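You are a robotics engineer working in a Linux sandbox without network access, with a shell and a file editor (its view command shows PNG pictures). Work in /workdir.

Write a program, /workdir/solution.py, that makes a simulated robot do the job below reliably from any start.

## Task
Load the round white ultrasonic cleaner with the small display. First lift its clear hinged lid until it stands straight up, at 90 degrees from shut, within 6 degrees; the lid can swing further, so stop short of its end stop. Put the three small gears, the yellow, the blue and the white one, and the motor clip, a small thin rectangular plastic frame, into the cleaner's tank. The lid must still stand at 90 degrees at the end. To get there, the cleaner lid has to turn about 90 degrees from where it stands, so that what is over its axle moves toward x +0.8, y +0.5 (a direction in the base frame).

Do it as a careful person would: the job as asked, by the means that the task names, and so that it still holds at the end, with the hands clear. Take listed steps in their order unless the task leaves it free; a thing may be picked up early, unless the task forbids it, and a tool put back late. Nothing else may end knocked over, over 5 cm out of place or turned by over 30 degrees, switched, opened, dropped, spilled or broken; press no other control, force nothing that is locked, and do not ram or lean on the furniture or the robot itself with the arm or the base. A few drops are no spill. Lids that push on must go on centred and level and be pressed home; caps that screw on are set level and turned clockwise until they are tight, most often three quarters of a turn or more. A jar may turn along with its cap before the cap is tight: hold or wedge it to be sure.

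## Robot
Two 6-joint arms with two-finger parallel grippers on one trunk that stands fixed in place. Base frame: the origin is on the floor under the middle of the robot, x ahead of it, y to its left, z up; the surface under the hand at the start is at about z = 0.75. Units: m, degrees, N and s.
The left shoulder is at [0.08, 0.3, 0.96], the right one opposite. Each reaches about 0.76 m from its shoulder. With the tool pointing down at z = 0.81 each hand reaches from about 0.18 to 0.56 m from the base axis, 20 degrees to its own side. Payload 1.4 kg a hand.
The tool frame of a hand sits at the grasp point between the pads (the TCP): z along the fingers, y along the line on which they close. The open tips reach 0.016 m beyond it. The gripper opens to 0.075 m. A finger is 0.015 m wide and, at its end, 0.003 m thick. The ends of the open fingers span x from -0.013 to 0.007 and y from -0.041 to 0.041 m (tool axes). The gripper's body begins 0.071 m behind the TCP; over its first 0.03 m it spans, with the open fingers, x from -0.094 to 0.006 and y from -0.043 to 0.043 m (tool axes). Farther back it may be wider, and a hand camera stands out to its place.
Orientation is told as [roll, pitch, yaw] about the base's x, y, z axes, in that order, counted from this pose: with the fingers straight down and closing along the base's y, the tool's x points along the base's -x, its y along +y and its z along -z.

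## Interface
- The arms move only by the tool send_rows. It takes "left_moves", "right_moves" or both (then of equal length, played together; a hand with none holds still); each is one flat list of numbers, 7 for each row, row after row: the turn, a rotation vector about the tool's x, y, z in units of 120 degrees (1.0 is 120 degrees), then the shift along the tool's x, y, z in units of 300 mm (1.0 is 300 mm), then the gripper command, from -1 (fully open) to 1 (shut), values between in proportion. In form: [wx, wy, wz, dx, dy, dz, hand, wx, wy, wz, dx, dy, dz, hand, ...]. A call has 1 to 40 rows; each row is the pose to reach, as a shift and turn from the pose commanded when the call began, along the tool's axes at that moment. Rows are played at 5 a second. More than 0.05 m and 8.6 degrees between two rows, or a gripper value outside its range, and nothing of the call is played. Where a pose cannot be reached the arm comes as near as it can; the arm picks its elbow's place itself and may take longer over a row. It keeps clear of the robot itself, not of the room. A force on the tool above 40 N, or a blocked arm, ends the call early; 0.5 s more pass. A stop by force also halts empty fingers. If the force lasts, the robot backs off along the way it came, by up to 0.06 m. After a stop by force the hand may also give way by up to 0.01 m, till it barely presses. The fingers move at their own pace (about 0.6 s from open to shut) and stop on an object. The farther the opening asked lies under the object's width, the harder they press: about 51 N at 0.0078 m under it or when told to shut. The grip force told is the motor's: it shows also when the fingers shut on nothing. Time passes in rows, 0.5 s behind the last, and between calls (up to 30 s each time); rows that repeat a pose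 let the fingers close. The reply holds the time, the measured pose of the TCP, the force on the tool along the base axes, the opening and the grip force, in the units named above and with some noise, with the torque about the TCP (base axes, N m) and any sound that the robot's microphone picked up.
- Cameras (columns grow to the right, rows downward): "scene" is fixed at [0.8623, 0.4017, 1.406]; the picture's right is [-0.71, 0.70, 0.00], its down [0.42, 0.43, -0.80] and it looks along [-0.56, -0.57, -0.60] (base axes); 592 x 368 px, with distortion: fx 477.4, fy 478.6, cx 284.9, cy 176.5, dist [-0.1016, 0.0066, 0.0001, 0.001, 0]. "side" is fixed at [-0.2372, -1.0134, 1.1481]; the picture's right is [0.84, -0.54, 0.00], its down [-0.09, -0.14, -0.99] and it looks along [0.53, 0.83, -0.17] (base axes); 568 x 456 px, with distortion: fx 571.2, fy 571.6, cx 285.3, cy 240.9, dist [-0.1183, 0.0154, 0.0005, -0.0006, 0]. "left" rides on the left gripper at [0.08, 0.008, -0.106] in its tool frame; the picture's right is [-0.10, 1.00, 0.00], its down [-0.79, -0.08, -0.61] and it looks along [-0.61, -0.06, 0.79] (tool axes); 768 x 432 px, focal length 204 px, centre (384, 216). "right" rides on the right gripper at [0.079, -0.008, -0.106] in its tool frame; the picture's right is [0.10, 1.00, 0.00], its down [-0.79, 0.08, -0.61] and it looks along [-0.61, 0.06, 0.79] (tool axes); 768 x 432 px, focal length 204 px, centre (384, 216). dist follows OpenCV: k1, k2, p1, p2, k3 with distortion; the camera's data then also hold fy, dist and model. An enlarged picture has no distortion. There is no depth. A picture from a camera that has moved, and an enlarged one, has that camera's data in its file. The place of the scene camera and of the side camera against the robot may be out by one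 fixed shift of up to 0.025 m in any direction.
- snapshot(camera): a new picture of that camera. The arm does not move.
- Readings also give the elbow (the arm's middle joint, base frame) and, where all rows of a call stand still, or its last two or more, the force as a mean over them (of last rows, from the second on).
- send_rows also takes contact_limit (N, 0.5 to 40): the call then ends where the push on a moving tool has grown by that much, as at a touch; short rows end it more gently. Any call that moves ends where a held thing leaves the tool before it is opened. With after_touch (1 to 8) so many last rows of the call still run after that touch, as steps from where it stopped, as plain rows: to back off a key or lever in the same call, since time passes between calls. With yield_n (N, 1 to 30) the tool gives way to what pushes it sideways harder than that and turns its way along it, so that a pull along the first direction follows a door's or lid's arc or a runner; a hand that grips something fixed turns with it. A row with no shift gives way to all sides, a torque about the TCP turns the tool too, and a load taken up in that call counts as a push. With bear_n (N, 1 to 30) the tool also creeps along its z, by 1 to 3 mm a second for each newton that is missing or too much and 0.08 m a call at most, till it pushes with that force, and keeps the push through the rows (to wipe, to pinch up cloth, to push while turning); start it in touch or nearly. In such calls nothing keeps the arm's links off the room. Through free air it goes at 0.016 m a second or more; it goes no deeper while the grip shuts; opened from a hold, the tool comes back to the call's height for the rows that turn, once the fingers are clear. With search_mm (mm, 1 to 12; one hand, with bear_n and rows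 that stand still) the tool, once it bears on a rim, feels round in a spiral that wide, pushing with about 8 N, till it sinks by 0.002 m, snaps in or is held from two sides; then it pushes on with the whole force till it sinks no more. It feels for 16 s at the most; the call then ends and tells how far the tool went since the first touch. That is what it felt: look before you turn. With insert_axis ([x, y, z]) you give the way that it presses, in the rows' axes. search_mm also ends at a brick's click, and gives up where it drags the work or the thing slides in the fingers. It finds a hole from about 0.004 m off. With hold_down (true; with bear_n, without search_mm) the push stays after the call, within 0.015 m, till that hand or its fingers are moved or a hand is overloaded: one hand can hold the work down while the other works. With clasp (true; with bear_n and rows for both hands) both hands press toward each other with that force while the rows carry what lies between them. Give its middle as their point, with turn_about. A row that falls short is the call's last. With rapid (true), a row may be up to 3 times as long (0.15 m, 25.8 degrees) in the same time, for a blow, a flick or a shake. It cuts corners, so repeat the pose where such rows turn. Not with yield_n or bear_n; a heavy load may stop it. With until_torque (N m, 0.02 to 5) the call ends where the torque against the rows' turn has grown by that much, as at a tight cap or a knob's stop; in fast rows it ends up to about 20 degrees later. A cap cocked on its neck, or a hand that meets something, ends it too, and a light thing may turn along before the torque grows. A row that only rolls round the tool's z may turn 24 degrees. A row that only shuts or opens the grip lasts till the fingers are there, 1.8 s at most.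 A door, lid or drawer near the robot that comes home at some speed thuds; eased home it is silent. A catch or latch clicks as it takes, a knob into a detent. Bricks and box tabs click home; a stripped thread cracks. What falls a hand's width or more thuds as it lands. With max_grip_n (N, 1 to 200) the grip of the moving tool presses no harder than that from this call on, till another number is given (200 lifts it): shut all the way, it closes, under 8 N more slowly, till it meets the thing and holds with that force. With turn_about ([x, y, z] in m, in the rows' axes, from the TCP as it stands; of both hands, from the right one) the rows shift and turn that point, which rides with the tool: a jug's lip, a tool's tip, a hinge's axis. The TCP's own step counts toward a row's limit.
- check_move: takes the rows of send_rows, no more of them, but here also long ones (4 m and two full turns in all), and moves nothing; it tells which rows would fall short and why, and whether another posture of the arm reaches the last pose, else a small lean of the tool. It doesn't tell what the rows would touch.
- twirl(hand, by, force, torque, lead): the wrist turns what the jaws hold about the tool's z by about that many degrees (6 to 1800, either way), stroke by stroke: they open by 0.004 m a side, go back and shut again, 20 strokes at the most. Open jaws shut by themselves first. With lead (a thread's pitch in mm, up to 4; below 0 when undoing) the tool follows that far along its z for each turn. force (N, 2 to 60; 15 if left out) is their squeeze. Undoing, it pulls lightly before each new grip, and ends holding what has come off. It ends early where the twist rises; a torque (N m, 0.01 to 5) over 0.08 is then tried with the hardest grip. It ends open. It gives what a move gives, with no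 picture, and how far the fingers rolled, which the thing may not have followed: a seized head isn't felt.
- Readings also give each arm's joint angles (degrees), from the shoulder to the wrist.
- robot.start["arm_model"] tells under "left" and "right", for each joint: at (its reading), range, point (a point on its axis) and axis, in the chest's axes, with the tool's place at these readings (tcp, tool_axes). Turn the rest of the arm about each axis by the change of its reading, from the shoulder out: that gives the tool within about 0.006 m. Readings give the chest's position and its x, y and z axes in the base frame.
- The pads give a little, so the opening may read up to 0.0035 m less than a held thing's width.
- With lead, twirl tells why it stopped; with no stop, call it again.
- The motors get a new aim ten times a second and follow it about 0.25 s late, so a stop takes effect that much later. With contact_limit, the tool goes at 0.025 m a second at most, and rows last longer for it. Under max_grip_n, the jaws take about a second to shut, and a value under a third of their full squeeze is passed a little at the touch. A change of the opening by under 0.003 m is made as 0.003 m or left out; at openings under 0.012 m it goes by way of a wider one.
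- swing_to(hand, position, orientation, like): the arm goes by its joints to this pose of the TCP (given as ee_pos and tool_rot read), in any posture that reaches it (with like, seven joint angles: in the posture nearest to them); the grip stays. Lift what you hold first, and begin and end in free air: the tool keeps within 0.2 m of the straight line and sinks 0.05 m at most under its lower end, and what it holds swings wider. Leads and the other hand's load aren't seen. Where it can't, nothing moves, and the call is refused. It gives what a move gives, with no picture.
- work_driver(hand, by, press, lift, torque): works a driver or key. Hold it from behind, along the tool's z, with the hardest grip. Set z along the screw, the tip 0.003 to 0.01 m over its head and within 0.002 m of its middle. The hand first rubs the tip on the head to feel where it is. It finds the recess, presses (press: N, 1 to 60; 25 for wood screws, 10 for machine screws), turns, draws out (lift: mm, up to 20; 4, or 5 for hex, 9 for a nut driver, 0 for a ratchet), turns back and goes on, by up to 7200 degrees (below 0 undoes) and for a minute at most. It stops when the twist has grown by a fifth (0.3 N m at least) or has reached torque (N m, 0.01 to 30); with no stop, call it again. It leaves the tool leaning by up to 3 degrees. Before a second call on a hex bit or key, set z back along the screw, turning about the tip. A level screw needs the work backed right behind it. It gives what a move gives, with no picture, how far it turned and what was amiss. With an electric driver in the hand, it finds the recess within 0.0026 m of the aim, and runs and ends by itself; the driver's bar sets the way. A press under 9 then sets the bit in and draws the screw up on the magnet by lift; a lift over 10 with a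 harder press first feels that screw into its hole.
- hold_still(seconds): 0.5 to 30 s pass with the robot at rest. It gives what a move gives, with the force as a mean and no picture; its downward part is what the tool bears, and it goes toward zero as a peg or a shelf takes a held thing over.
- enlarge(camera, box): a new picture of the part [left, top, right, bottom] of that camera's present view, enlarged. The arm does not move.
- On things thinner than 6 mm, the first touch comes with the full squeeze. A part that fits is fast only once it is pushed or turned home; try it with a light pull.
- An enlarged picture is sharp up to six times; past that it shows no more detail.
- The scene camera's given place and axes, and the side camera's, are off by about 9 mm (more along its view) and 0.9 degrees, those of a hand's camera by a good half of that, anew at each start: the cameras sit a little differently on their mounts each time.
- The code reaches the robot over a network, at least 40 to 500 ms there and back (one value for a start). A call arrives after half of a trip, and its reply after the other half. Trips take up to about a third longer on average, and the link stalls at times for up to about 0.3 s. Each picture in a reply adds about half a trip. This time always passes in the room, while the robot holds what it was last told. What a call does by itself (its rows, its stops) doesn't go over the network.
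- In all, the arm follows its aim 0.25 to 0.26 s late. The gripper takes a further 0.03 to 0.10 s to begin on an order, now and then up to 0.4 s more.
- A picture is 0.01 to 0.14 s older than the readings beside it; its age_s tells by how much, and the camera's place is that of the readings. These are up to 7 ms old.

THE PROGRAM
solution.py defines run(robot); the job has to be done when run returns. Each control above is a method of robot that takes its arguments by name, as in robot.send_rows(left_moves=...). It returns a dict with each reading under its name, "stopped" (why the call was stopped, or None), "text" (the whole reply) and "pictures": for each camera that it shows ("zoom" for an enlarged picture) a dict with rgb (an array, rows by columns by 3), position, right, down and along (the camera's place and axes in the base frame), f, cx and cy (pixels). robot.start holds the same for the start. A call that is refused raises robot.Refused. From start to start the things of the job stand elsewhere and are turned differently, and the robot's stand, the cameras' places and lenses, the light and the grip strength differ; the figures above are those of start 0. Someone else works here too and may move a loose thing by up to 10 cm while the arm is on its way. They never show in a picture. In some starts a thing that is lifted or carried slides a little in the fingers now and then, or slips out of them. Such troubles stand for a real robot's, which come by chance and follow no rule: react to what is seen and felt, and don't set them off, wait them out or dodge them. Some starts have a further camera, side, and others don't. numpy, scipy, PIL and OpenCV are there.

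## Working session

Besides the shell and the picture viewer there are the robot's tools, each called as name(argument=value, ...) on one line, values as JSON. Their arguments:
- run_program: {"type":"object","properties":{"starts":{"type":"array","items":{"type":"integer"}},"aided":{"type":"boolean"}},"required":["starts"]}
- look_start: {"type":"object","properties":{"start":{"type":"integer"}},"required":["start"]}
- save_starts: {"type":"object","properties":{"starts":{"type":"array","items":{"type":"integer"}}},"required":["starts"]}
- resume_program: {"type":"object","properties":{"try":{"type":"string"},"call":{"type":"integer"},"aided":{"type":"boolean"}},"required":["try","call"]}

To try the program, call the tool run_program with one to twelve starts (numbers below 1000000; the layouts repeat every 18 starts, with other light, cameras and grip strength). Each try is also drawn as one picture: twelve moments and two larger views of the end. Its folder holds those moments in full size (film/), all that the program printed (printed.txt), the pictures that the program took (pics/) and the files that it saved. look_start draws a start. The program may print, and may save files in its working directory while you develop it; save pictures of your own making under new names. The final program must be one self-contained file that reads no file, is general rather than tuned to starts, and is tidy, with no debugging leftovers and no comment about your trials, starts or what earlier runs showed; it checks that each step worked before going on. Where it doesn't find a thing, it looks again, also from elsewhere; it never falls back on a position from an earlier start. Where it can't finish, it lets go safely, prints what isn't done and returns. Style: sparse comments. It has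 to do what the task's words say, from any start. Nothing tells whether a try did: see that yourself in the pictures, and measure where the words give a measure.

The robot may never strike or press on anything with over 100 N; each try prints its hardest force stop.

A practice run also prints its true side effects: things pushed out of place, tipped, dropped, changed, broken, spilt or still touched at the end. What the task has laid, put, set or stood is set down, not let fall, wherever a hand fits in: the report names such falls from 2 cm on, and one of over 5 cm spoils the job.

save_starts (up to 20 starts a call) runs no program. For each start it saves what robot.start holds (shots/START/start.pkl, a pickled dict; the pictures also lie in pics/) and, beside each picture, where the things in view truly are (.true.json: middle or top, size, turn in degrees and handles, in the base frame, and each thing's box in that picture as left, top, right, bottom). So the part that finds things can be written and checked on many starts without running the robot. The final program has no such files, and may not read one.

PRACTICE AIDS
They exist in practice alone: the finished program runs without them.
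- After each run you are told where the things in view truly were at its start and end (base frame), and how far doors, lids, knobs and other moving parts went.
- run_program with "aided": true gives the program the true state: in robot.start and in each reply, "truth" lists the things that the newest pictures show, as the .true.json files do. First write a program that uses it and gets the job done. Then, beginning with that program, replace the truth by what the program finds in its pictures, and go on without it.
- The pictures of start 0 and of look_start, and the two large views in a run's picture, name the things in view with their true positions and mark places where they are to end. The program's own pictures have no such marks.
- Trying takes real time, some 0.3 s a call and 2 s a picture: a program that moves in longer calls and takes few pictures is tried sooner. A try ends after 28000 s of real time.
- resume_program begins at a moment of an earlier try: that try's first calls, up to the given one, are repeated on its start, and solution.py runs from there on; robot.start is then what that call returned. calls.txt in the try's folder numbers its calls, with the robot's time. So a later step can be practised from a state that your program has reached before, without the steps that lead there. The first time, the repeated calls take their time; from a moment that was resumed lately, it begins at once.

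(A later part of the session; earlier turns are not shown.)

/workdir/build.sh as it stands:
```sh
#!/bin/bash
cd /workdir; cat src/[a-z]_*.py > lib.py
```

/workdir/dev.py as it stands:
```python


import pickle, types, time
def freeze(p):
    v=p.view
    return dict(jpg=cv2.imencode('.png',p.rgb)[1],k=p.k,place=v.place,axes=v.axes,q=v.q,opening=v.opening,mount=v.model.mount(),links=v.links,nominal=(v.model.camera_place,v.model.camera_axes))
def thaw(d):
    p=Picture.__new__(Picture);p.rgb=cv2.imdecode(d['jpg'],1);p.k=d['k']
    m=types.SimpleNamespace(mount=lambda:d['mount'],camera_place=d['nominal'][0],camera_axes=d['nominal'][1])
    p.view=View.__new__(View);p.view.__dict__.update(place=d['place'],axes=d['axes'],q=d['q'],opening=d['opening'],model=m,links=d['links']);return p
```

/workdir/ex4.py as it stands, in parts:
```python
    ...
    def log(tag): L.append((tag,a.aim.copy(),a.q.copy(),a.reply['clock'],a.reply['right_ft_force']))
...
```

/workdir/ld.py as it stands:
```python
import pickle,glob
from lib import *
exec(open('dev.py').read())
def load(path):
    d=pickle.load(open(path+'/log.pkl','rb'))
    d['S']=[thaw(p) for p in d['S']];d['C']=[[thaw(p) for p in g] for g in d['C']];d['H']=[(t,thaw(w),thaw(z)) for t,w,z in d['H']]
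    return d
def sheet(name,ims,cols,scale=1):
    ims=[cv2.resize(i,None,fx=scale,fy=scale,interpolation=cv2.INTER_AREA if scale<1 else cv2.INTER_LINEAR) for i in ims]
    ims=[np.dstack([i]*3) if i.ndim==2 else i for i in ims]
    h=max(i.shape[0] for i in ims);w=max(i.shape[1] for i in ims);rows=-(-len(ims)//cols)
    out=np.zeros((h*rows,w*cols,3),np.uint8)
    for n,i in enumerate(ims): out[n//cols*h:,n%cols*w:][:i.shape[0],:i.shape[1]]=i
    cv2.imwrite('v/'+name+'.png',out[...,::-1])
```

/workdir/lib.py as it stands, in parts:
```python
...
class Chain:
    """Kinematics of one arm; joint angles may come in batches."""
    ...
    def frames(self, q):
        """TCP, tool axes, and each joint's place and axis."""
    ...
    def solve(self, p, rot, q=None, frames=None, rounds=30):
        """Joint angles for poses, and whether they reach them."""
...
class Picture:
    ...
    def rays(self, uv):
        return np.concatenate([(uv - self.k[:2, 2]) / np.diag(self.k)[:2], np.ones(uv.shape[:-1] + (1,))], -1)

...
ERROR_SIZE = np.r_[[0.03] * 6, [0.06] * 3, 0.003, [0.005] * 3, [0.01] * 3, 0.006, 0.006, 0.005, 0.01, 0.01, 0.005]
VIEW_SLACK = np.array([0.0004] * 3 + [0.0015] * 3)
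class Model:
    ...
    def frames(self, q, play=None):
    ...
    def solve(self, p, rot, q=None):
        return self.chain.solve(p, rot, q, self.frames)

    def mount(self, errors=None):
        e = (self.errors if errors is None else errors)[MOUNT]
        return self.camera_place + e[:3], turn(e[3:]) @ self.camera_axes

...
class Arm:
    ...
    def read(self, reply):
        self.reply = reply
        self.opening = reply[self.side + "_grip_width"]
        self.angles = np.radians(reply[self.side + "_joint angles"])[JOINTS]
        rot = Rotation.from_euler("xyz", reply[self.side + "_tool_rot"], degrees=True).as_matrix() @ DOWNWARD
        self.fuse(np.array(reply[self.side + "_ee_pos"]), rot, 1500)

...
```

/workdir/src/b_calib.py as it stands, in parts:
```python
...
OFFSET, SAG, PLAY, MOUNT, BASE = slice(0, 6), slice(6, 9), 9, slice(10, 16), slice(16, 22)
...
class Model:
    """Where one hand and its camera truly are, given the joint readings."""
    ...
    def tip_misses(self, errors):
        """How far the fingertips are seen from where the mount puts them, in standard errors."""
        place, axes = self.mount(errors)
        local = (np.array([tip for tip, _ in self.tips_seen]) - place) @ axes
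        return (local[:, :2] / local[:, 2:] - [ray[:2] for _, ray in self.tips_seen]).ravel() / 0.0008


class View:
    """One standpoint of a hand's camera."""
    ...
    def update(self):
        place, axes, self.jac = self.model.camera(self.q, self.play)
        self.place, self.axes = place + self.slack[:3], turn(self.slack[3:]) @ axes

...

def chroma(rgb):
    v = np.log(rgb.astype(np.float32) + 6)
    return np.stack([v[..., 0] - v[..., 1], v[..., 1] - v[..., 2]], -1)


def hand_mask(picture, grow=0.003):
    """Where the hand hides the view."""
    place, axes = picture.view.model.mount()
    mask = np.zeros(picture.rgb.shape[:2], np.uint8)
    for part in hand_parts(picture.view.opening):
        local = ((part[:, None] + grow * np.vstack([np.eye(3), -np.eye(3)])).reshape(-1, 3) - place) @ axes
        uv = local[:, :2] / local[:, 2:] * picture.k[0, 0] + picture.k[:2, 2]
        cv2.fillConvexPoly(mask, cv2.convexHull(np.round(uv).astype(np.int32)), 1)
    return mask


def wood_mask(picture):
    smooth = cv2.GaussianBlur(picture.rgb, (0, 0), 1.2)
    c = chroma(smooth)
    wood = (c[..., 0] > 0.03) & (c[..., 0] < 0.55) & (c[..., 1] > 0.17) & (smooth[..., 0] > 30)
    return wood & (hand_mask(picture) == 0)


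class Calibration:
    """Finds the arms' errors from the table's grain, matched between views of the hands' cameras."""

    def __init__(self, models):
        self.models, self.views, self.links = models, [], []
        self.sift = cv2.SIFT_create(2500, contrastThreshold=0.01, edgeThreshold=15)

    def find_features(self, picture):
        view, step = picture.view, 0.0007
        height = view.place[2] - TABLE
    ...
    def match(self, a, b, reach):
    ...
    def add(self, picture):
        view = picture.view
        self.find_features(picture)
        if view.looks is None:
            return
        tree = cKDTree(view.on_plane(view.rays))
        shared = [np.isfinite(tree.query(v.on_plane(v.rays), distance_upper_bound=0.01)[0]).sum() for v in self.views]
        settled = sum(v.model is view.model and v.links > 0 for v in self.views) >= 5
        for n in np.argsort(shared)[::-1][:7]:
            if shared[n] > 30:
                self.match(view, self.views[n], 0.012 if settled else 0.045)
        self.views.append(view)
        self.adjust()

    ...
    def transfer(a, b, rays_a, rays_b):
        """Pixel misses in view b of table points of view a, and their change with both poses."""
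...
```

```bash
cd /workdir; python - <<'E'
import re
s=open('src/b_calib.py').read()
old=s[s.index('def chroma(rgb):'):s.index('def hand_mask')]
new='''def chroma(rgb):
    v = np.log(rgb.astype(np.float32) + 6)
    return np.stack([v[..., 0] - v[..., 1], v[..., 1] - v[..., 2]], -1)


def wood_colour(pictures):
    """The commonest warm tint in a camera's pictures: that of the table."""
    tints = np.vstack([chroma(cv2.resize(p.rgb, None, fx=0.2, fy=0.2, interpolation=cv2.INTER_AREA)).reshape(-1, 2)
                       for p in pictures])
    counts, red, green = np.histogram2d(*tints.T, bins=60, range=[[-0.15, 0.5], [0.2, 0.7]])
    i, j = np.unravel_index(ndimage.gaussian_filter(counts, 2).argmax(), counts.shape)
    return np.float32([red[i:i + 2].mean(), green[j:j + 2].mean()])


'''
s=s.replace(old,new)
old=s[s.index('def wood_mask(picture):'):s.index('class Calibration')]
new='''def wood_mask(picture):
    smooth = cv2.GaussianBlur(picture.rgb, (0, 0), 1.2)
    red, green = np.moveaxis(chroma(smooth) - picture.view.model.wood, -1, 0)
    wood = (np.abs(red - 0.35 * green) < 0.1) & (green > -0.2) & (green < 0.2) & (smooth[..., 1] > 25)
    return wood & (hand_mask(picture) == 0)


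'''
s=s.replace(old,new)
open('src/b_calib.py','w').write(s)
E
./build.sh
cat >> ld.py <<'E'
def live(n,path=None):
    """Pictures of a logged run on a fresh, uncalibrated model."""
    d=load(path or 'runs/006_start%d'%n);s=pickle.load(open(f'shots/{n}/start.pkl','rb'))
    m=Model(Chain(s['arm_model']['right'],np.array(s['chest position']),np.eye(3)))
    v0=d['S'][0].view;m.camera_place,m.camera_axes=v0.model.camera_place,v0.model.camera_axes
    last=v0.q[0]
    groups=[[p] for p in d['S']]+d['C']+[[w,z] for t,w,z in d['H']]
    for g in groups:
        q=g[0].view.q;m.play=np.clip(m.play+(q[0]-last)/.004,-1,1);last=q[0]
        v=View(m,q,g[0].view.opening)
        for p in g:p.view=v
    d['model']=m;d['all']=[g[0] for g in groups];m.wood=wood_colour(d['S'])
    return d
STARTS=(0,1,2,5,7,12,14,16)
E
python -c "
from ld import *
ims=[]
for n in STARTS:
  d=live(n);print(d['model'].wood)
  for p in [d['S'][i] for i in (0,3,8)]+[d['H'][1][1]]:
    o=p.rgb.copy();o[~wood_mask(p)]//=2;o[~wood_mask(p),2]+=127;ims.append(o)
sheet('a',ims,4,.52)"
```

```text
[0.21291667 0.4125    ]
[0.25625    0.42916667]
[0.06125    0.37916666]
[0.23458333 0.50416666]
[0.23458333 0.44583333]
[0.23458333 0.4875    ]
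[0.23458333 0.45416668]
[0.23458333 0.47916666]
```

View /workdir/v/a.png

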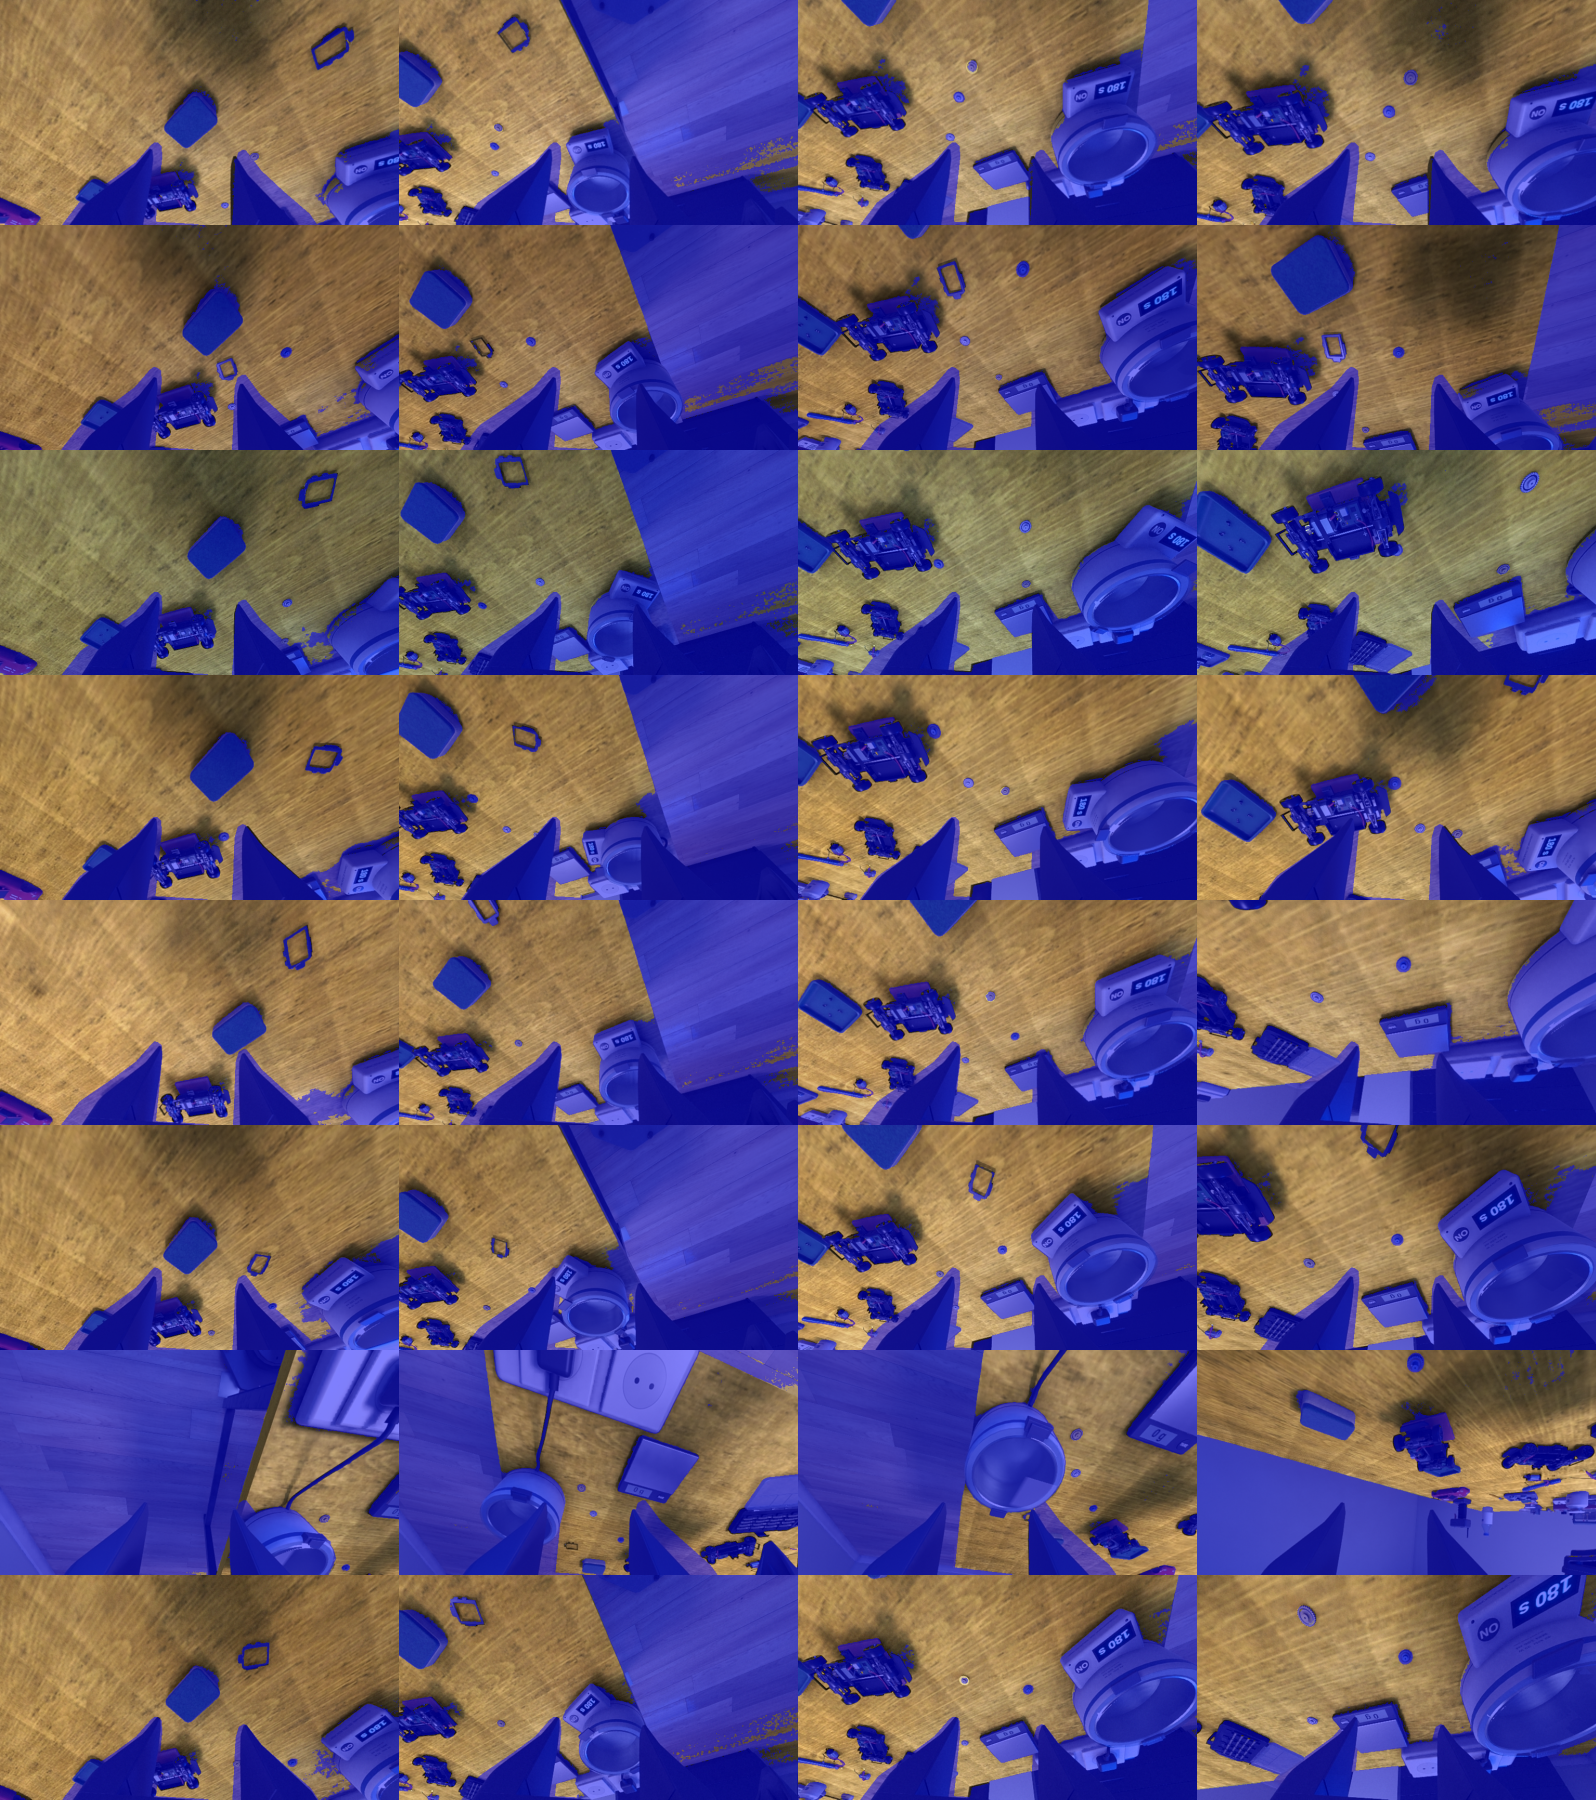

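```bash
cd /workdir; python -c "
from ld import *
ims=[]
for n in STARTS:
  d=live(n);m=d['model']
  top=np.sort([p.rgb[...,0] for p in d['S']],0)[-2]
  place,axes=m.mount();k=d['S'][0].k
  for side in(-1,1):
    l=(np.array([.007,side*.039,.016])-place)@axes;uv=(k@l)[:2]/l[2]
    x,y=uv.astype(int);o=cv2.resize(top[y-35:y+45,x-40:x+40],None,fx=5,fy=5,interpolation=cv2.INTER_NEAREST);cv2.circle(o,(200,175),3,255,-1);ims.append(o)
sheet('a',ims,4,.8)"
```

```text
(no output)
```

View /workdir/v/a.png

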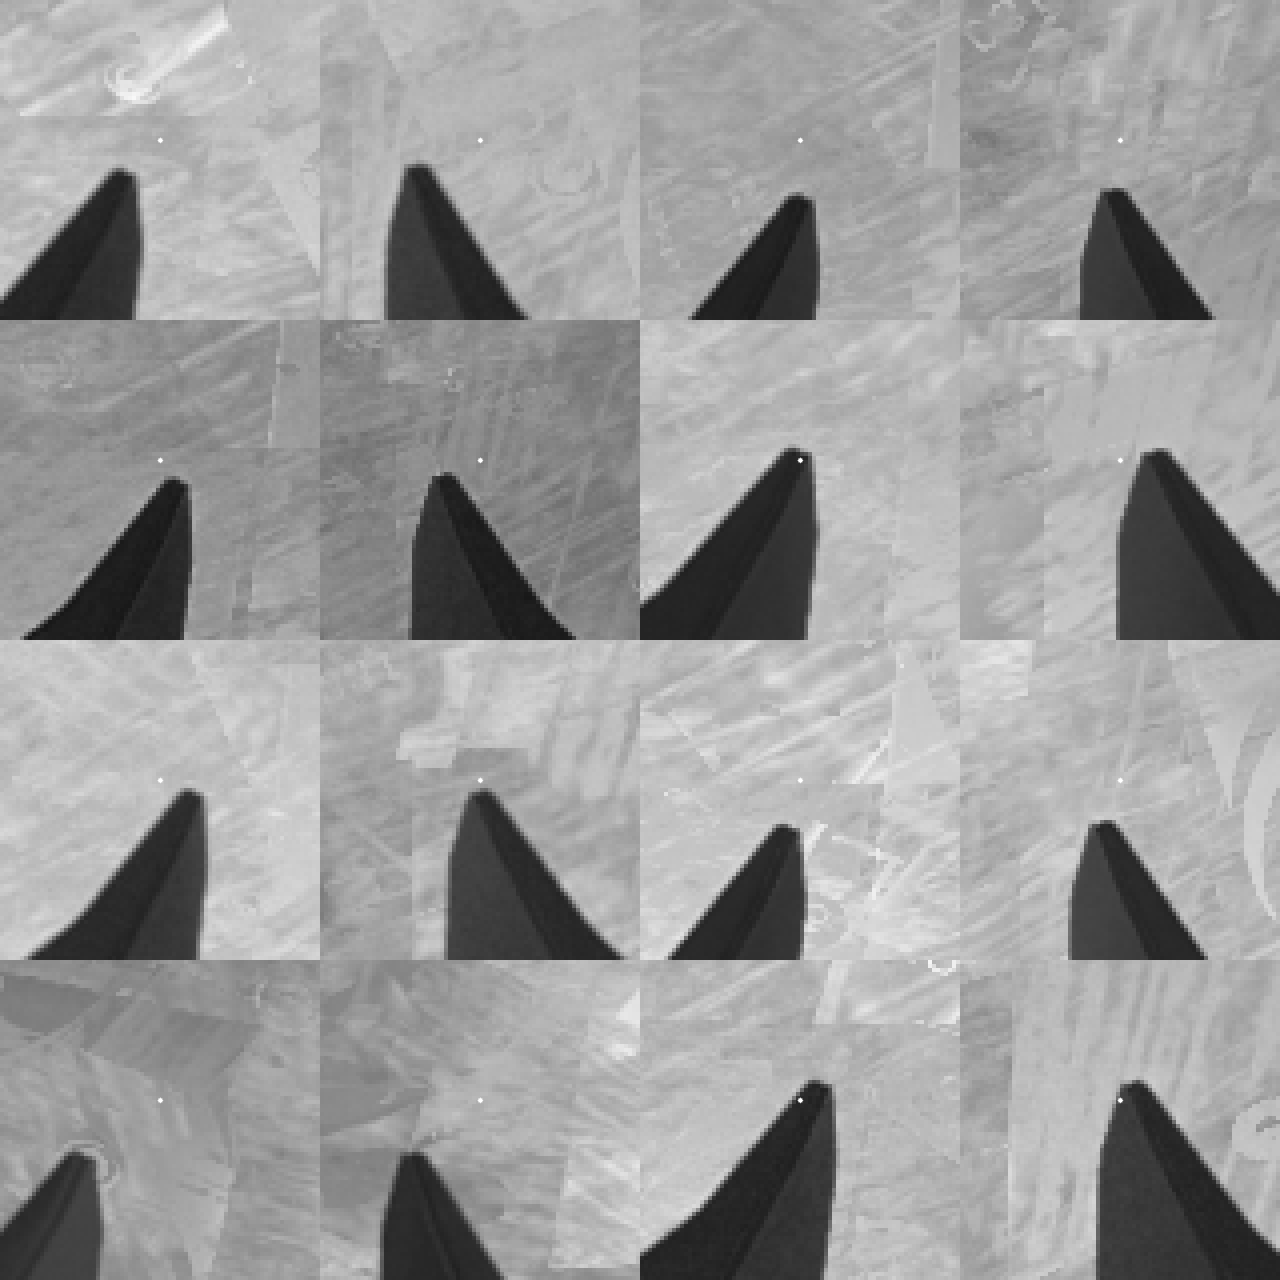

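```bash
cd /workdir; python - <<'E'
s=open('src/b_calib.py').read()
s=s.replace('''class Calibration:
''','''def find_fingertips(pictures):
    """Each open fingertip and its ray: the fingers are what stays dark while the view changes."""
    first = pictures[0]
    place, axes = first.view.model.mount()
    steady = np.sort([p.rgb[..., 0] for p in pictures], 0)[-2]
    seen = []
    for side in (-1, 1):
        tip = np.array([0.0055, side * (first.view.opening / 2 + 0.0015), 0.016])
        local = (tip - place) @ axes
        corner = np.round((first.k @ local)[:2] / local[2]).astype(int) - 45
        patch = steady[corner[1]:corner[1] + 100, corner[0]:corner[0] + 90]
        patch = cv2.resize(patch, None, fx=4, fy=4, interpolation=cv2.INTER_LINEAR)
        level = cv2.threshold(patch, 0, 1, cv2.THRESH_OTSU)[0]
        labels, _ = ndimage.label(patch < level)
        finger = labels == np.bincount(labels[-1], minlength=2)[1:].argmax() + 1
        rows, columns = np.nonzero(finger)
        if len(rows) and rows.min() > 0:
            apex = np.array([columns[rows < rows.min() + 6].mean(), rows.min()])
            seen.append((tip, first.rays(corner + (apex + 0.5) / 4 - 0.5)))
    return seen


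class Calibration:
''')
s=s.replace('''                self.match(view, self.views[n], 0.012 if settled else 0.045)
''','''                self.match(view, self.views[n], 0.012 if settled else 0.045)
''')
open('src/b_calib.py','w').write(s)
E
./build.sh
cat > t7.py <<'E'
from ld import *
np.set_printoptions(precision=1,suppress=True,linewidth=220)
for n in STARTS:
    d=live(n);m=d['model'];tips=find_fingertips(d['S']);cal=Calibration([m]);pred=[]
    for p in d['all']:
        p.view.update();a,A=p.view.place.copy(),p.view.axes.copy();cal.add(p)
        tip=p.view.place+p.view.axes@[0,0,.2]
        pred.append(np.linalg.norm(a+A@[0,0,.2]-tip)*1000)
    m.tips_seen=tips;e=m.errors
    print(n,'links',[p.view.links for p in d['all']]);print('  err',np.degrees(e[:10]),e[MOUNT][:3]*1000,'tipmiss mm',m.tip_misses(e)*.0008*143)
    print('  pred',np.array(pred));print('  slack deg',np.array([np.degrees(np.linalg.norm(p.view.slack[3:]))*10 for p in d['all']])/10)
    r=np.array([np.median(np.linalg.norm(cal.transfer(*l)[0],axis=1)) for l in cal.links]);print('  link res',np.percentile(r,[50,90,100]),(r>1).sum(),len(r))
E
time python t7.py
```

```text
0 links [9, 6, 9, 10, 15, 6, 5, 9, 13, 11, 10, 4, 9, 8, 7, 7]
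  err [ 0.   0.6 -0.7 -0.3  1.9  0.1 -1.2 -0.8 -3.4 -0.1] [ 4.4  5.4 -4.7] tipmiss mm [ 1.1 -0.4 -0.2 -0.4]
  pred [ 0.  10.4  3.9  2.9  2.6  1.6  0.9  0.9  0.5  0.9  0.3  0.9  0.5  2.3  1.8  1.2]
  slack deg [0.1 0.1 0.1 0.  0.  0.1 0.1 0.2 0.1 0.1 0.1 0.1 0.  0.2 0.2 0.3]
  link res [0.4 0.6 0.8] 0 69
1 links [9, 7, 9, 11, 13, 9, 0, 0, 13, 8, 12, 6, 6, 9, 7, 7]
  err [ 0.  -0.1 -1.8 -1.3 -2.3  1.2 -1.2 -0.7 -4.1 -0.1] [3.1 0.5 0.8] tipmiss mm [ 0.8 -0.3 -0.   0.1]
  pred [ 0.  14.   2.7  3.1  2.8  2.5  0.   0.   0.5  0.3  0.3  0.6  1.1  0.5  2.   1.6]
  slack deg [0.1 0.1 0.1 0.1 0.  0.2 0.  0.  0.  0.1 0.1 0.  0.1 0.1 0.2 0.2]
  link res [0.3 0.3 0.5] 0 63
2 links [10, 8, 7, 11, 15, 9, 5, 11, 12, 9, 10, 5, 9, 8, 8, 7]
  err [-0.  -0.1  0.1 -0.7 -0.  -1.7 -1.2 -1.1 -3.8 -0.1] [  5.6   0.1 -10.1] tipmiss mm [ 0.3 -0.2 -0.6 -0.5]
  pred [ 0.  13.4  6.7  3.8  2.1  2.7  1.   0.8  0.5  1.   0.5  1.   0.2  0.7  0.7  0.2]
  slack deg [0.1 0.1 0.1 0.1 0.  0.1 0.1 0.1 0.1 0.1 0.1 0.1 0.  0.1 0.1 0. ]
  link res [0.4 0.6 0.7] 0 72
5 links [9, 7, 8, 11, 12, 8, 5, 11, 13, 9, 10, 3, 9, 9, 7, 7]
  err [ 0.  -0.4 -0.4  1.2  1.7  1.3 -1.3 -0.6 -3.8 -0.1] [-7.3 -0.6  4.9] tipmiss mm [ 0.7 -0.2 -0.5 -0.6]
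  pred [0.  9.1 3.1 2.2 0.3 0.6 0.8 0.8 0.2 0.8 0.2 0.4 0.8 1.2 0.5 1.3]
  slack deg [0.1 0.1 0.1 0.1 0.  0.1 0.1 0.  0.1 0.1 0.1 0.  0.1 0.2 0.  0.1]
  link res [0.3 0.4 0.5] 0 69
7 links [7, 6, 8, 10, 14, 11, 7, 8, 13, 10, 11, 4, 9, 8, 7, 7]
  err [ 0.   0.1  0.5  2.1  1.4 -3.1 -1.8  2.9 -6.4 -0.1] [ 1.6 -2.6 -7.5] tipmiss mm [ 1.  -0.8 -0.3 -0.7]
  pred [ 0.  12.3  4.8  1.3  1.9  2.3  1.5  1.8  0.7  1.1  0.6  0.8  1.9  0.5  1.5  1.6]
  slack deg [0.1 0.  0.1 0.  0.1 0.1 0.2 0.1 0.1 0.1 0.1 0.1 0.2 0.1 0.1 0.2]
  link res [0.4 0.5 0.7] 0 70
12 links [9, 7, 8, 10, 14, 8, 6, 10, 13, 9, 11, 10, 9, 9, 6, 7]
  err [ 0.  -0.  -1.2 -1.7 -0.5  1.9 -2.2  2.6 -2.9 -0.1] [3.8 1.3 1.2] tipmiss mm [1.3 1.  0.2 1. ]
  pred [ 0.  18.7  2.6  2.8  1.4  1.7  2.6  1.6  0.5  0.9  0.3  0.9  2.6  0.9  2.2  1.6]
  slack deg [0.1 0.1 0.2 0.1 0.1 0.1 0.1 0.2 0.  0.1 0.1 0.2 0.3 0.1 0.2 0.2]
  link res [0.3 0.4 0.6] 0 73
14 links [8, 6, 9, 12, 13, 9, 8, 0, 13, 7, 9, 7, 10, 8, 7, 6]
  err [ 0.   0.4 -1.9  5.5 -1.2 -1.6 -1.6  2.9 -7.3 -0.1] [3.8 5.4 6.1] tipmiss mm [2.1 1.9 1.3 1.7]
  pred [ 0.  19.6  4.6  2.4  4.2  3.2  1.9  0.   1.4  1.2  0.9  3.5  1.2  3.3  0.8  2.1]
  slack deg [0.1 0.  0.2 0.1 0.1 0.1 0.2 0.  0.1 0.1 0.1 0.1 0.2 0.2 0.  0.2]
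  link res [0.3 0.4 0.7] 0 66
16 links [8, 8, 8, 9, 13, 6, 1, 6, 12, 9, 11, 5, 8, 6, 1, 7]
  err [ 0.   0.   1.1  5.4  0.8  0.7 -2.9 13.5 -7.5 -0.1] [-1.3 -1.8  2.5] tipmiss mm [1.  3.6 1.9 3.4]
  pred [ 0.  13.8  3.9  3.9  0.9  1.7  0.   8.4  2.8  1.7  0.3  2.6  1.7  1.7  1.8  2.8]
  slack deg [0.1 0.1 0.1 0.1 0.2 0.1 0.3 0.3 0.2 0.2 0.1 0.2 0.2 0.2 0.2 0.1]
  link res [0.5 0.6 1.1] 1 59
real	1m30.066s
user	2m22.219s
sys	0m2.316s
```

```bash
cd /workdir; cat > t8.py <<'E'
from ld import *
out={}
for n in STARTS:
    d=live(n);m=d['model'];m.tips_seen=find_fingertips(d['S']);cal=Calibration([m])
    for p in d['all']: p.view.update();cal.add(p)
    V=cal.views;slot={v:slice(6*i,6*i+6) for i,v in enumerate(V)}
    N=np.zeros((6*len(V)+2,)*2);g=np.zeros(len(N));c0=0
    for a,b,ra,rb in cal.links:
        miss,jac=cal.transfer(a,b,ra,rb);w=np.repeat(1.5/(1+(miss**2).sum(1)/.25)**2,2)
        ex=[]
        for f in(lambda r:r*[1.001,1.001,1],lambda r:r*np.c_[np.tile(1+.001*(r[:,:2]**2).sum(1),(2,1)).T,np.ones(len(r))]):
            ex.append((cal.transfer(a,b,f(ra),f(rb))[0]-miss).ravel()/.001)
        jac=np.c_[jac.reshape(-1,12),np.array(ex).T];i=np.r_[slot[a],slot[b],len(N)-2,len(N)-1]
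        N[np.ix_(i,i)]+=jac.T*w@jac;g[i]+=jac.T@(w*miss.ravel())
    ms=m.tip_misses(m.errors);tj=np.array([m.tip_misses(m.errors+e)-ms for e in 1e-6*np.eye(22)])/1e-6
    out[n]=dict(N=N,g=g,q=np.array([v.q for v in V]),jac=np.array([v.jac for v in V]),slack=np.array([v.slack for v in V]),e=m.errors,chain=m.chain,ms=ms,tj=tj)
pickle.dump(out,open('quad.pkl','wb'))
E
python t8.py
cat > t9.py <<'E'
from ld import *
np.set_printoptions(precision=2,suppress=True,linewidth=220)
D=pickle.load(open('quad.pkl','rb'))
def feats(d):
    q=d['q'];p,R,pts,ax=d['chain'].frames(q);F={}
    dq=np.sign(np.diff(np.vstack([q[:1],q]),axis=0))
    lev=lambda j,x:np.cross(ax[:,j],x-pts[:,j])[:,2]
    for j in range(1,6):F['play%d'%j]=(j,dq[:,j]*.003)
    for j in range(6):F['gain%d'%j]=(j,(q[:,j]-q[:,j].mean())*.02);F['sq%d'%j]=(j,(q[:,j]-q[:,j].mean())**2*.02)
    for j in (3,4,5):
        F['comx%d'%j]=(j,np.cross(ax[:,j],R[:,:,0])[:,2]*.01);F['comz%d'%j]=(j,np.cross(ax[:,j],R[:,:,2])[:,2]*.01)
        F['sign%d'%j]=(j,np.tanh(lev(j,p-.09*R[:,:,2]-.03*R[:,:,0])/.005)*.005)
    F['fore2']=(2,lev(2,pts[:,3])*.05);F['up1']=(1,lev(1,pts[:,2])*.05)
    return F
def cost(d,names,show=False):
    nv=len(d['q']);F=feats(d);cols=[]
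    for k in names:
        c=np.zeros(6*nv+2)
        if k=='f':c[-2]=.01
        elif k=='k1':c[-1]=.02
        else:j,v=F[k];c[:-2]=(d['jac'][:,:,j]*v[:,None]).ravel()
        cols.append(c)
    P=np.c_[np.vstack([d['jac'].reshape(-1,22),np.zeros((2,22))]),np.eye(6*nv+2)[:,:-2],np.array(cols).reshape(-1,6*nv+2).T]
    sz=np.r_[ERROR_SIZE,np.tile(VIEW_SLACK*.5,nv),np.ones(len(cols))];x0=np.r_[d['e'],d['slack'].ravel(),np.zeros(len(cols))]
    H=P.T@d['N']@P+np.diag(sz**-2.);b=P.T@d['g']+x0/sz**2;H[:22,:22]+=d['tj']@d['tj'].T;b[:22]+=d['tj']@d['ms']
    s=-np.linalg.solve(H,b);c=b@s+(x0/sz)@(x0/sz)+d['ms']@d['ms'];x=x0+s
    if show:print(np.degrees(x[:10]),x[len(x)-len(cols):],'slack',np.std(x[22:22+6*nv].reshape(-1,6),0)*[1e3,1e3,1e3,57,57,57])
    return c
names=list(feats(D[0]))+['f','k1'];chosen=[]
for r in range(7):
    base=np.array([cost(d,chosen) for d in D.values()])
    gain={k:base-np.array([cost(d,chosen+[k]) for d in D.values()]) for k in names if k not in chosen}
    top=sorted(gain,key=lambda k:-gain[k].sum())[:3]
    for k in top:print(r,k,gain[k].round())
    chosen.append(top[0])
print(chosen)
for d in D.values():cost(d,chosen,True)
E
python t9.py
```

```text
0 sq2 [ 2.  6.  1.  0. 19. 56. 61. 61.]
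0 sq1 [ 1.  8.  1.  0. 10. 40. 18. 69.]
0 sq3 [  0.   1.   0.   0.   0.  22.   0. 114.]
1 sq3 [  0.   1.   0.   0.   2.   6.   0. 141.]
1 comx4 [ 6.  5.  7. 10.  5. 30. 52. 20.]
1 play4 [23. 12. 24. 10. 30. 21.  6.  2.]
2 comx4 [ 6.  5.  7. 10.  5. 32. 52. 15.]
2 play4 [23. 12. 24. 10. 30. 19.  6.  4.]
2 gain4 [28.  1. 25. 10. 15. 14.  2. 26.]
3 sign4 [43.  0. 22.  9. 20.  9.  0. 26.]
3 play4 [21. 10. 22.  8. 28. 11.  2.  3.]
3 gain4 [27.  1. 24.  8. 15.  8.  0. 22.]
4 sign3 [ 5.  0.  4.  4.  2.  1.  0. 79.]
4 play2 [ 1.  2.  7.  0.  0. 51.  1. 13.]
4 play4 [ 8. 10. 10.  4. 15.  6.  2.  0.]
5 play2 [ 0.  2.  6.  0.  0. 52.  1.  0.]
5 play4 [ 8. 10.  9.  4. 14.  6.  2.  0.]
5 sq0 [ 0.  5.  1.  0.  0. 14. 21.  3.]
6 play4 [ 8. 11.  9.  4. 14.  9.  2.  0.]
6 sq0 [ 0.  5.  1.  0.  0. 16. 23.  3.]
6 play1 [ 1.  3.  2.  0.  8. 13. 16.  0.]
['sq2', 'sq3', 'comx4', 'sign4', 'sign3', 'play2', 'play4']
[-0.03  0.74 -0.91 -0.11  1.88 -0.14 -0.97 -1.14 -4.66 -0.1 ] [-0.03  0.15  0.78 -0.72 -0.18  0.02 -0.22] slack [0.13 0.33 0.1  0.04 0.03 0.09]
[-0.08  0.14 -1.71 -1.4  -2.32  0.83 -0.96 -0.87 -5.08 -0.1 ] [ 0.12  0.54  0.15  0.1  -0.09 -0.13 -0.31] slack [0.19 0.31 0.13 0.03 0.03 0.09]
[-0.03 -0.07  0.19 -0.47 -0.07 -1.54 -1.19  0.04 -5.79 -0.13] [-0.    0.22  0.59 -0.46 -0.12  0.16 -0.25] slack [0.08 0.11 0.12 0.02 0.02 0.03]
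[ 0.14 -0.38 -0.32  1.38  1.72  1.45 -1.32 -0.4  -4.7  -0.06] [ 0.05  0.42  0.54 -0.31 -0.17  0.04 -0.15] slack [0.12 0.25 0.13 0.02 0.03 0.07]
[ 0.3   0.1   0.15  2.26  1.41 -3.47 -1.93  2.34 -7.18 -0.09] [ 0.22  0.3   0.55 -0.4  -0.11 -0.02 -0.32] slack [0.24 0.26 0.15 0.04 0.04 0.08]
[-0.37  0.43 -1.46 -1.91 -0.43  1.49 -1.41  0.07 -3.08 -0.14] [ 0.16 -0.17  0.79 -0.29 -0.13 -0.6  -0.27] slack [0.48 0.43 0.18 0.05 0.06 0.11]
[ 0.55  1.06 -2.45  5.89 -1.24 -2.01 -0.94  1.63 -8.33 -0.07] [ 0.42 -0.04  0.91 -0.03  0.05  0.08 -0.12] slack [0.48 0.4  0.18 0.06 0.06 0.1 ]
[-0.32  0.88  0.62  4.21  0.7   0.58 -1.96  8.33  1.15 -0.11] [ 0.77  1.58  1.04 -0.82 -0.86  0.    0.06] slack [0.36 0.27 0.46 0.05 0.13 0.07]
```

```bash
cd /workdir; cat > t10.py <<'E'
exec(open('t9.py').read().split("names=list")[0])
for n in (7,12,14,16):
    d=D[n];nv=len(d['q']);F=feats(d)
    P=np.c_[np.vstack([d['jac'].reshape(-1,22),np.zeros((2,22))]),np.vstack([__import__('scipy.linalg').linalg.block_diag(*d['jac'][:,:,:6]),np.zeros((2,6*nv))])]
    # joint-space slack; current solution = errors + cartesian slack
    size=ERROR_SIZE.copy();size[6:9]=np.radians([.3,.3,.5]);mean=np.zeros(22);mean[6:9]=np.radians([-1.1,-.7,-4.3])
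    sz=np.r_[size,np.full(6*nv,np.radians(.2))];x0=np.r_[d['e']-mean,np.zeros(6*nv)]
    g=d['g']-d['N']@np.r_[d['slack'].ravel(),0,0]
    H=P.T@d['N']@P+np.diag(sz**-2.);b=P.T@g+x0/sz**2;H[:22,:22]+=d['tj']@d['tj'].T;b[:22]+=d['tj']@d['ms']
    x=x0-np.linalg.solve(H,b);print(n,np.degrees(x[:10]+mean[:10]))
    print(np.c_[np.degrees(d['q']).round(),np.degrees(x[22:].reshape(-1,6))])
E
python t10.py
```

```text
7 [-0.13  0.31 -0.44  2.17  1.51 -3.3  -1.17 -0.7  -4.43 -0.08]
[[  0.    27.    93.    60.    90.    -0.     0.04  -0.05  -0.    -0.03  -0.08   0.03]
 [ -0.    10.   105.    65.    90.    -0.     0.01  -0.01  -0.02  -0.1   -0.02  -0.01]
 [ 27.    10.   101.    67.    89.     9.    -0.08  -0.04  -0.01   0.     0.04  -0.01]
 [ 41.    33.    71.    70.    91.    33.     0.    -0.01  -0.06   0.04  -0.01   0.05]
 [ 37.    38.    67.    72.    88.   -40.    -0.03   0.04  -0.13  -0.07   0.1   -0.05]
 [ 37.    54.    35.    61.    89.     5.     0.07  -0.01   0.01   0.01  -0.03  -0.02]
 [ 23.    63.    27.    45.    91.     5.     0.05  -0.07   0.14   0.22  -0.08  -0.01]
 [  7.    49.    51.    43.    93.     9.     0.07   0.03  -0.04  -0.02  -0.07   0.02]
 [ 18.    39.    63.    66.    90.    11.    -0.03   0.04  -0.04  -0.01   0.06   0.01]
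 [  4.    24.    94.    61.    88.    57.     0.1    0.     0.     0.02  -0.05   0.05]
 [ 41.    46.    53.    61.    88.     3.    -0.09   0.02  -0.03  -0.04   0.07  -0.03]
 [ 40.    59.    29.    59.    79.   -11.     0.01  -0.02   0.08   0.14   0.09  -0.02]
 [ 16.    57.    42.    74.    88.     3.    -0.16   0.07   0.01  -0.03  -0.01   0.04]
 [ 21.    57.    43.    53.    88.     3.    -0.02   0.03  -0.02  -0.02  -0.03   0.  ]
 [ 10.    51.    52.    35.    88.     3.    -0.08   0.07  -0.03  -0.01   0.03  -0.04]
 [ 22.    11.   115.    51.    88.     3.     0.14  -0.09   0.14  -0.07  -0.    -0.06]]
12 [ 0.36  0.32 -2.49 -1.04 -0.52  1.45 -1.27 -0.62 -4.23 -0.15]
[[ -0.    27.    93.    61.    90.    -0.    -0.04  -0.22   0.11   0.05   0.04   0.07]
 [  0.    10.   105.    65.    90.     0.    -0.05  -0.06   0.    -0.02   0.09  -0.04]
 [ 27.    10.   102.    71.    90.     5.    -0.24  -0.06   0.22  -0.     0.02  -0.14]
 [ 41.    33.    71.    74.    93.    28.    -0.05  -0.02   0.21   0.01  -0.06   0.03]
 [ 37.    38.    67.    77.    90.   -45.    -0.19  -0.03   0.12  -0.11   0.32  -0.07]
 [ 37.    54.    35.    66.    91.    -0.     0.02   0.09  -0.05  -0.08  -0.09  -0.09]
 [ 23.    63.    28.    50.    92.     0.     0.1    0.02   0.05  -0.03  -0.18   0.01]
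 [  7.    49.    53.    47.    95.     3.     0.15   0.22  -0.38  -0.04  -0.22   0.07]
 [ 18.    39.    64.    70.    92.     6.     0.03   0.14  -0.3    0.09   0.01   0.03]
 [  4.    24.    94.    66.    91.    52.     0.11  -0.09  -0.04   0.06  -0.01   0.12]
 [ 35.    45.    55.    76.    90.    -2.    -0.04   0.04   0.01   0.01   0.16   0.03]
 [ 35.    56.    32.    74.    84.   -17.     0.09   0.07  -0.    -0.     0.05  -0.13]
 [  4.    64.    29.    64.    91.    -2.     0.    -0.1    0.34   0.11  -0.12   0.04]
 [ 18.    59.    39.    75.    90.    -2.     0.01   0.09  -0.24   0.02   0.06   0.02]
 [  7.    55.    54.    19.    91.    -2.    -0.1    0.03  -0.13  -0.12  -0.17   0.08]
 [ 14.    39.    77.    68.    91.    -2.     0.2   -0.12   0.06   0.04   0.1   -0.01]]
14 [-0.35  0.56 -3.09  5.78 -1.12 -1.76 -1.15 -0.64 -4.38 -0.08]
[[  0.    27.    93.    60.    90.    -0.     0.08  -0.1    0.07   0.01  -0.07   0.03]
 [ -0.    10.   105.    65.    90.    -0.     0.05  -0.04   0.09  -0.08   0.07  -0.01]
 [ 27.    10.    99.    68.    92.     8.    -0.13  -0.03   0.15   0.02   0.14   0.01]
 [ 41.    34.    67.    71.    94.    31.    -0.05  -0.05   0.01   0.07   0.07  -0.01]
 [ 37.    39.    65.    73.    92.   -42.    -0.18   0.01  -0.11  -0.11   0.2   -0.17]
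 [ 37.    55.    32.    61.    92.     3.     0.03   0.1   -0.05  -0.09  -0.05  -0.07]
 [ 23.    62.    26.    45.    93.     4.     0.1   -0.12   0.19   0.32  -0.17   0.05]
 [  7.    49.    47.    43.    95.     7.     0.     0.     0.     0.     0.     0.  ]
 [ 18.    38.    62.    65.    93.     9.    -0.04   0.14  -0.18  -0.02   0.04   0.04]
 [  4.    23.    92.    61.    91.    55.     0.23   0.08   0.08   0.06  -0.18   0.12]
 [ 20.    32.    73.    63.    91.     2.    -0.14  -0.07  -0.02  -0.     0.03  -0.02]
 [ 20.    38.    61.    56.    86.   -13.    -0.02   0.01  -0.14  -0.09  -0.02   0.  ]
 [ 33.    61.    32.    78.    91.     2.     0.18  -0.1    0.1    0.05   0.22  -0.  ]
 [ 37.    52.    56.    18.    91.     2.     0.09   0.05  -0.07  -0.01  -0.16  -0.01]
 [ 33.    55.    48.    48.    91.     2.    -0.04   0.05  -0.08  -0.01  -0.02  -0.05]
 [ 25.    49.    61.    16.    91.     2.    -0.15   0.08  -0.07  -0.04  -0.12   0.07]]
16 [ 0.16  0.75 -1.    3.94  0.93  0.7  -1.14 -0.68 -4.36 -0.12]
[[ -0.    27.    93.    60.    90.    -0.    -0.05  -0.04  -0.03  -0.04  -0.03   0.02]
 [ -0.    10.   105.    65.    90.    -0.     0.    -0.03   0.03  -0.11  -0.06   0.02]
 [ 27.    11.   100.    68.    89.     6.    -0.04  -0.01   0.02  -0.05   0.08  -0.04]
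 [ 41.    33.    69.    70.    91.    29.     0.02  -0.01  -0.02   0.03  -0.08  -0.01]
 [ 37.    39.    66.    73.    89.   -44.    -0.04   0.07  -0.17  -0.07   0.07  -0.08]
 [ 37.    53.    34.    60.    90.     1.     0.02  -0.03  -0.01   0.01   0.01  -0.08]
 [ 23.    64.    26.    46.    91.     2.    -0.07   0.34   0.3    0.24  -0.01   0.12]
 [  7.    48.    51.    41.    93.     5.     0.12  -0.21  -0.38  -0.35  -0.09   0.04]
 [ 18.    38.    65.    62.    90.     7.    -0.03   0.07  -0.05   0.05  -0.03  -0.05]
 [  4.    23.    97.    57.    89.    53.     0.16   0.07  -0.02   0.07  -0.1    0.07]
 [ 38.    46.    54.    69.    88.    -1.    -0.02  -0.04  -0.02  -0.     0.1    0.02]
 [ 38.    59.    26.    70.    83.   -15.     0.01  -0.02   0.17   0.29   0.18  -0.04]
 [ 10.    57.    42.    67.    89.    -1.    -0.14  -0.1    0.05   0.06  -0.03   0.04]
 [ 23.    55.    47.    59.    89.    -1.     0.07   0.02   0.04  -0.01  -0.04  -0.04]
 [  9.    50.    62.    15.    89.    -0.     0.04  -0.05  -0.02  -0.01   0.02  -0.  ]
 [ 12.    19.   108.    50.    89.    -1.    -0.06  -0.01   0.11  -0.07   0.02   0.03]]
```

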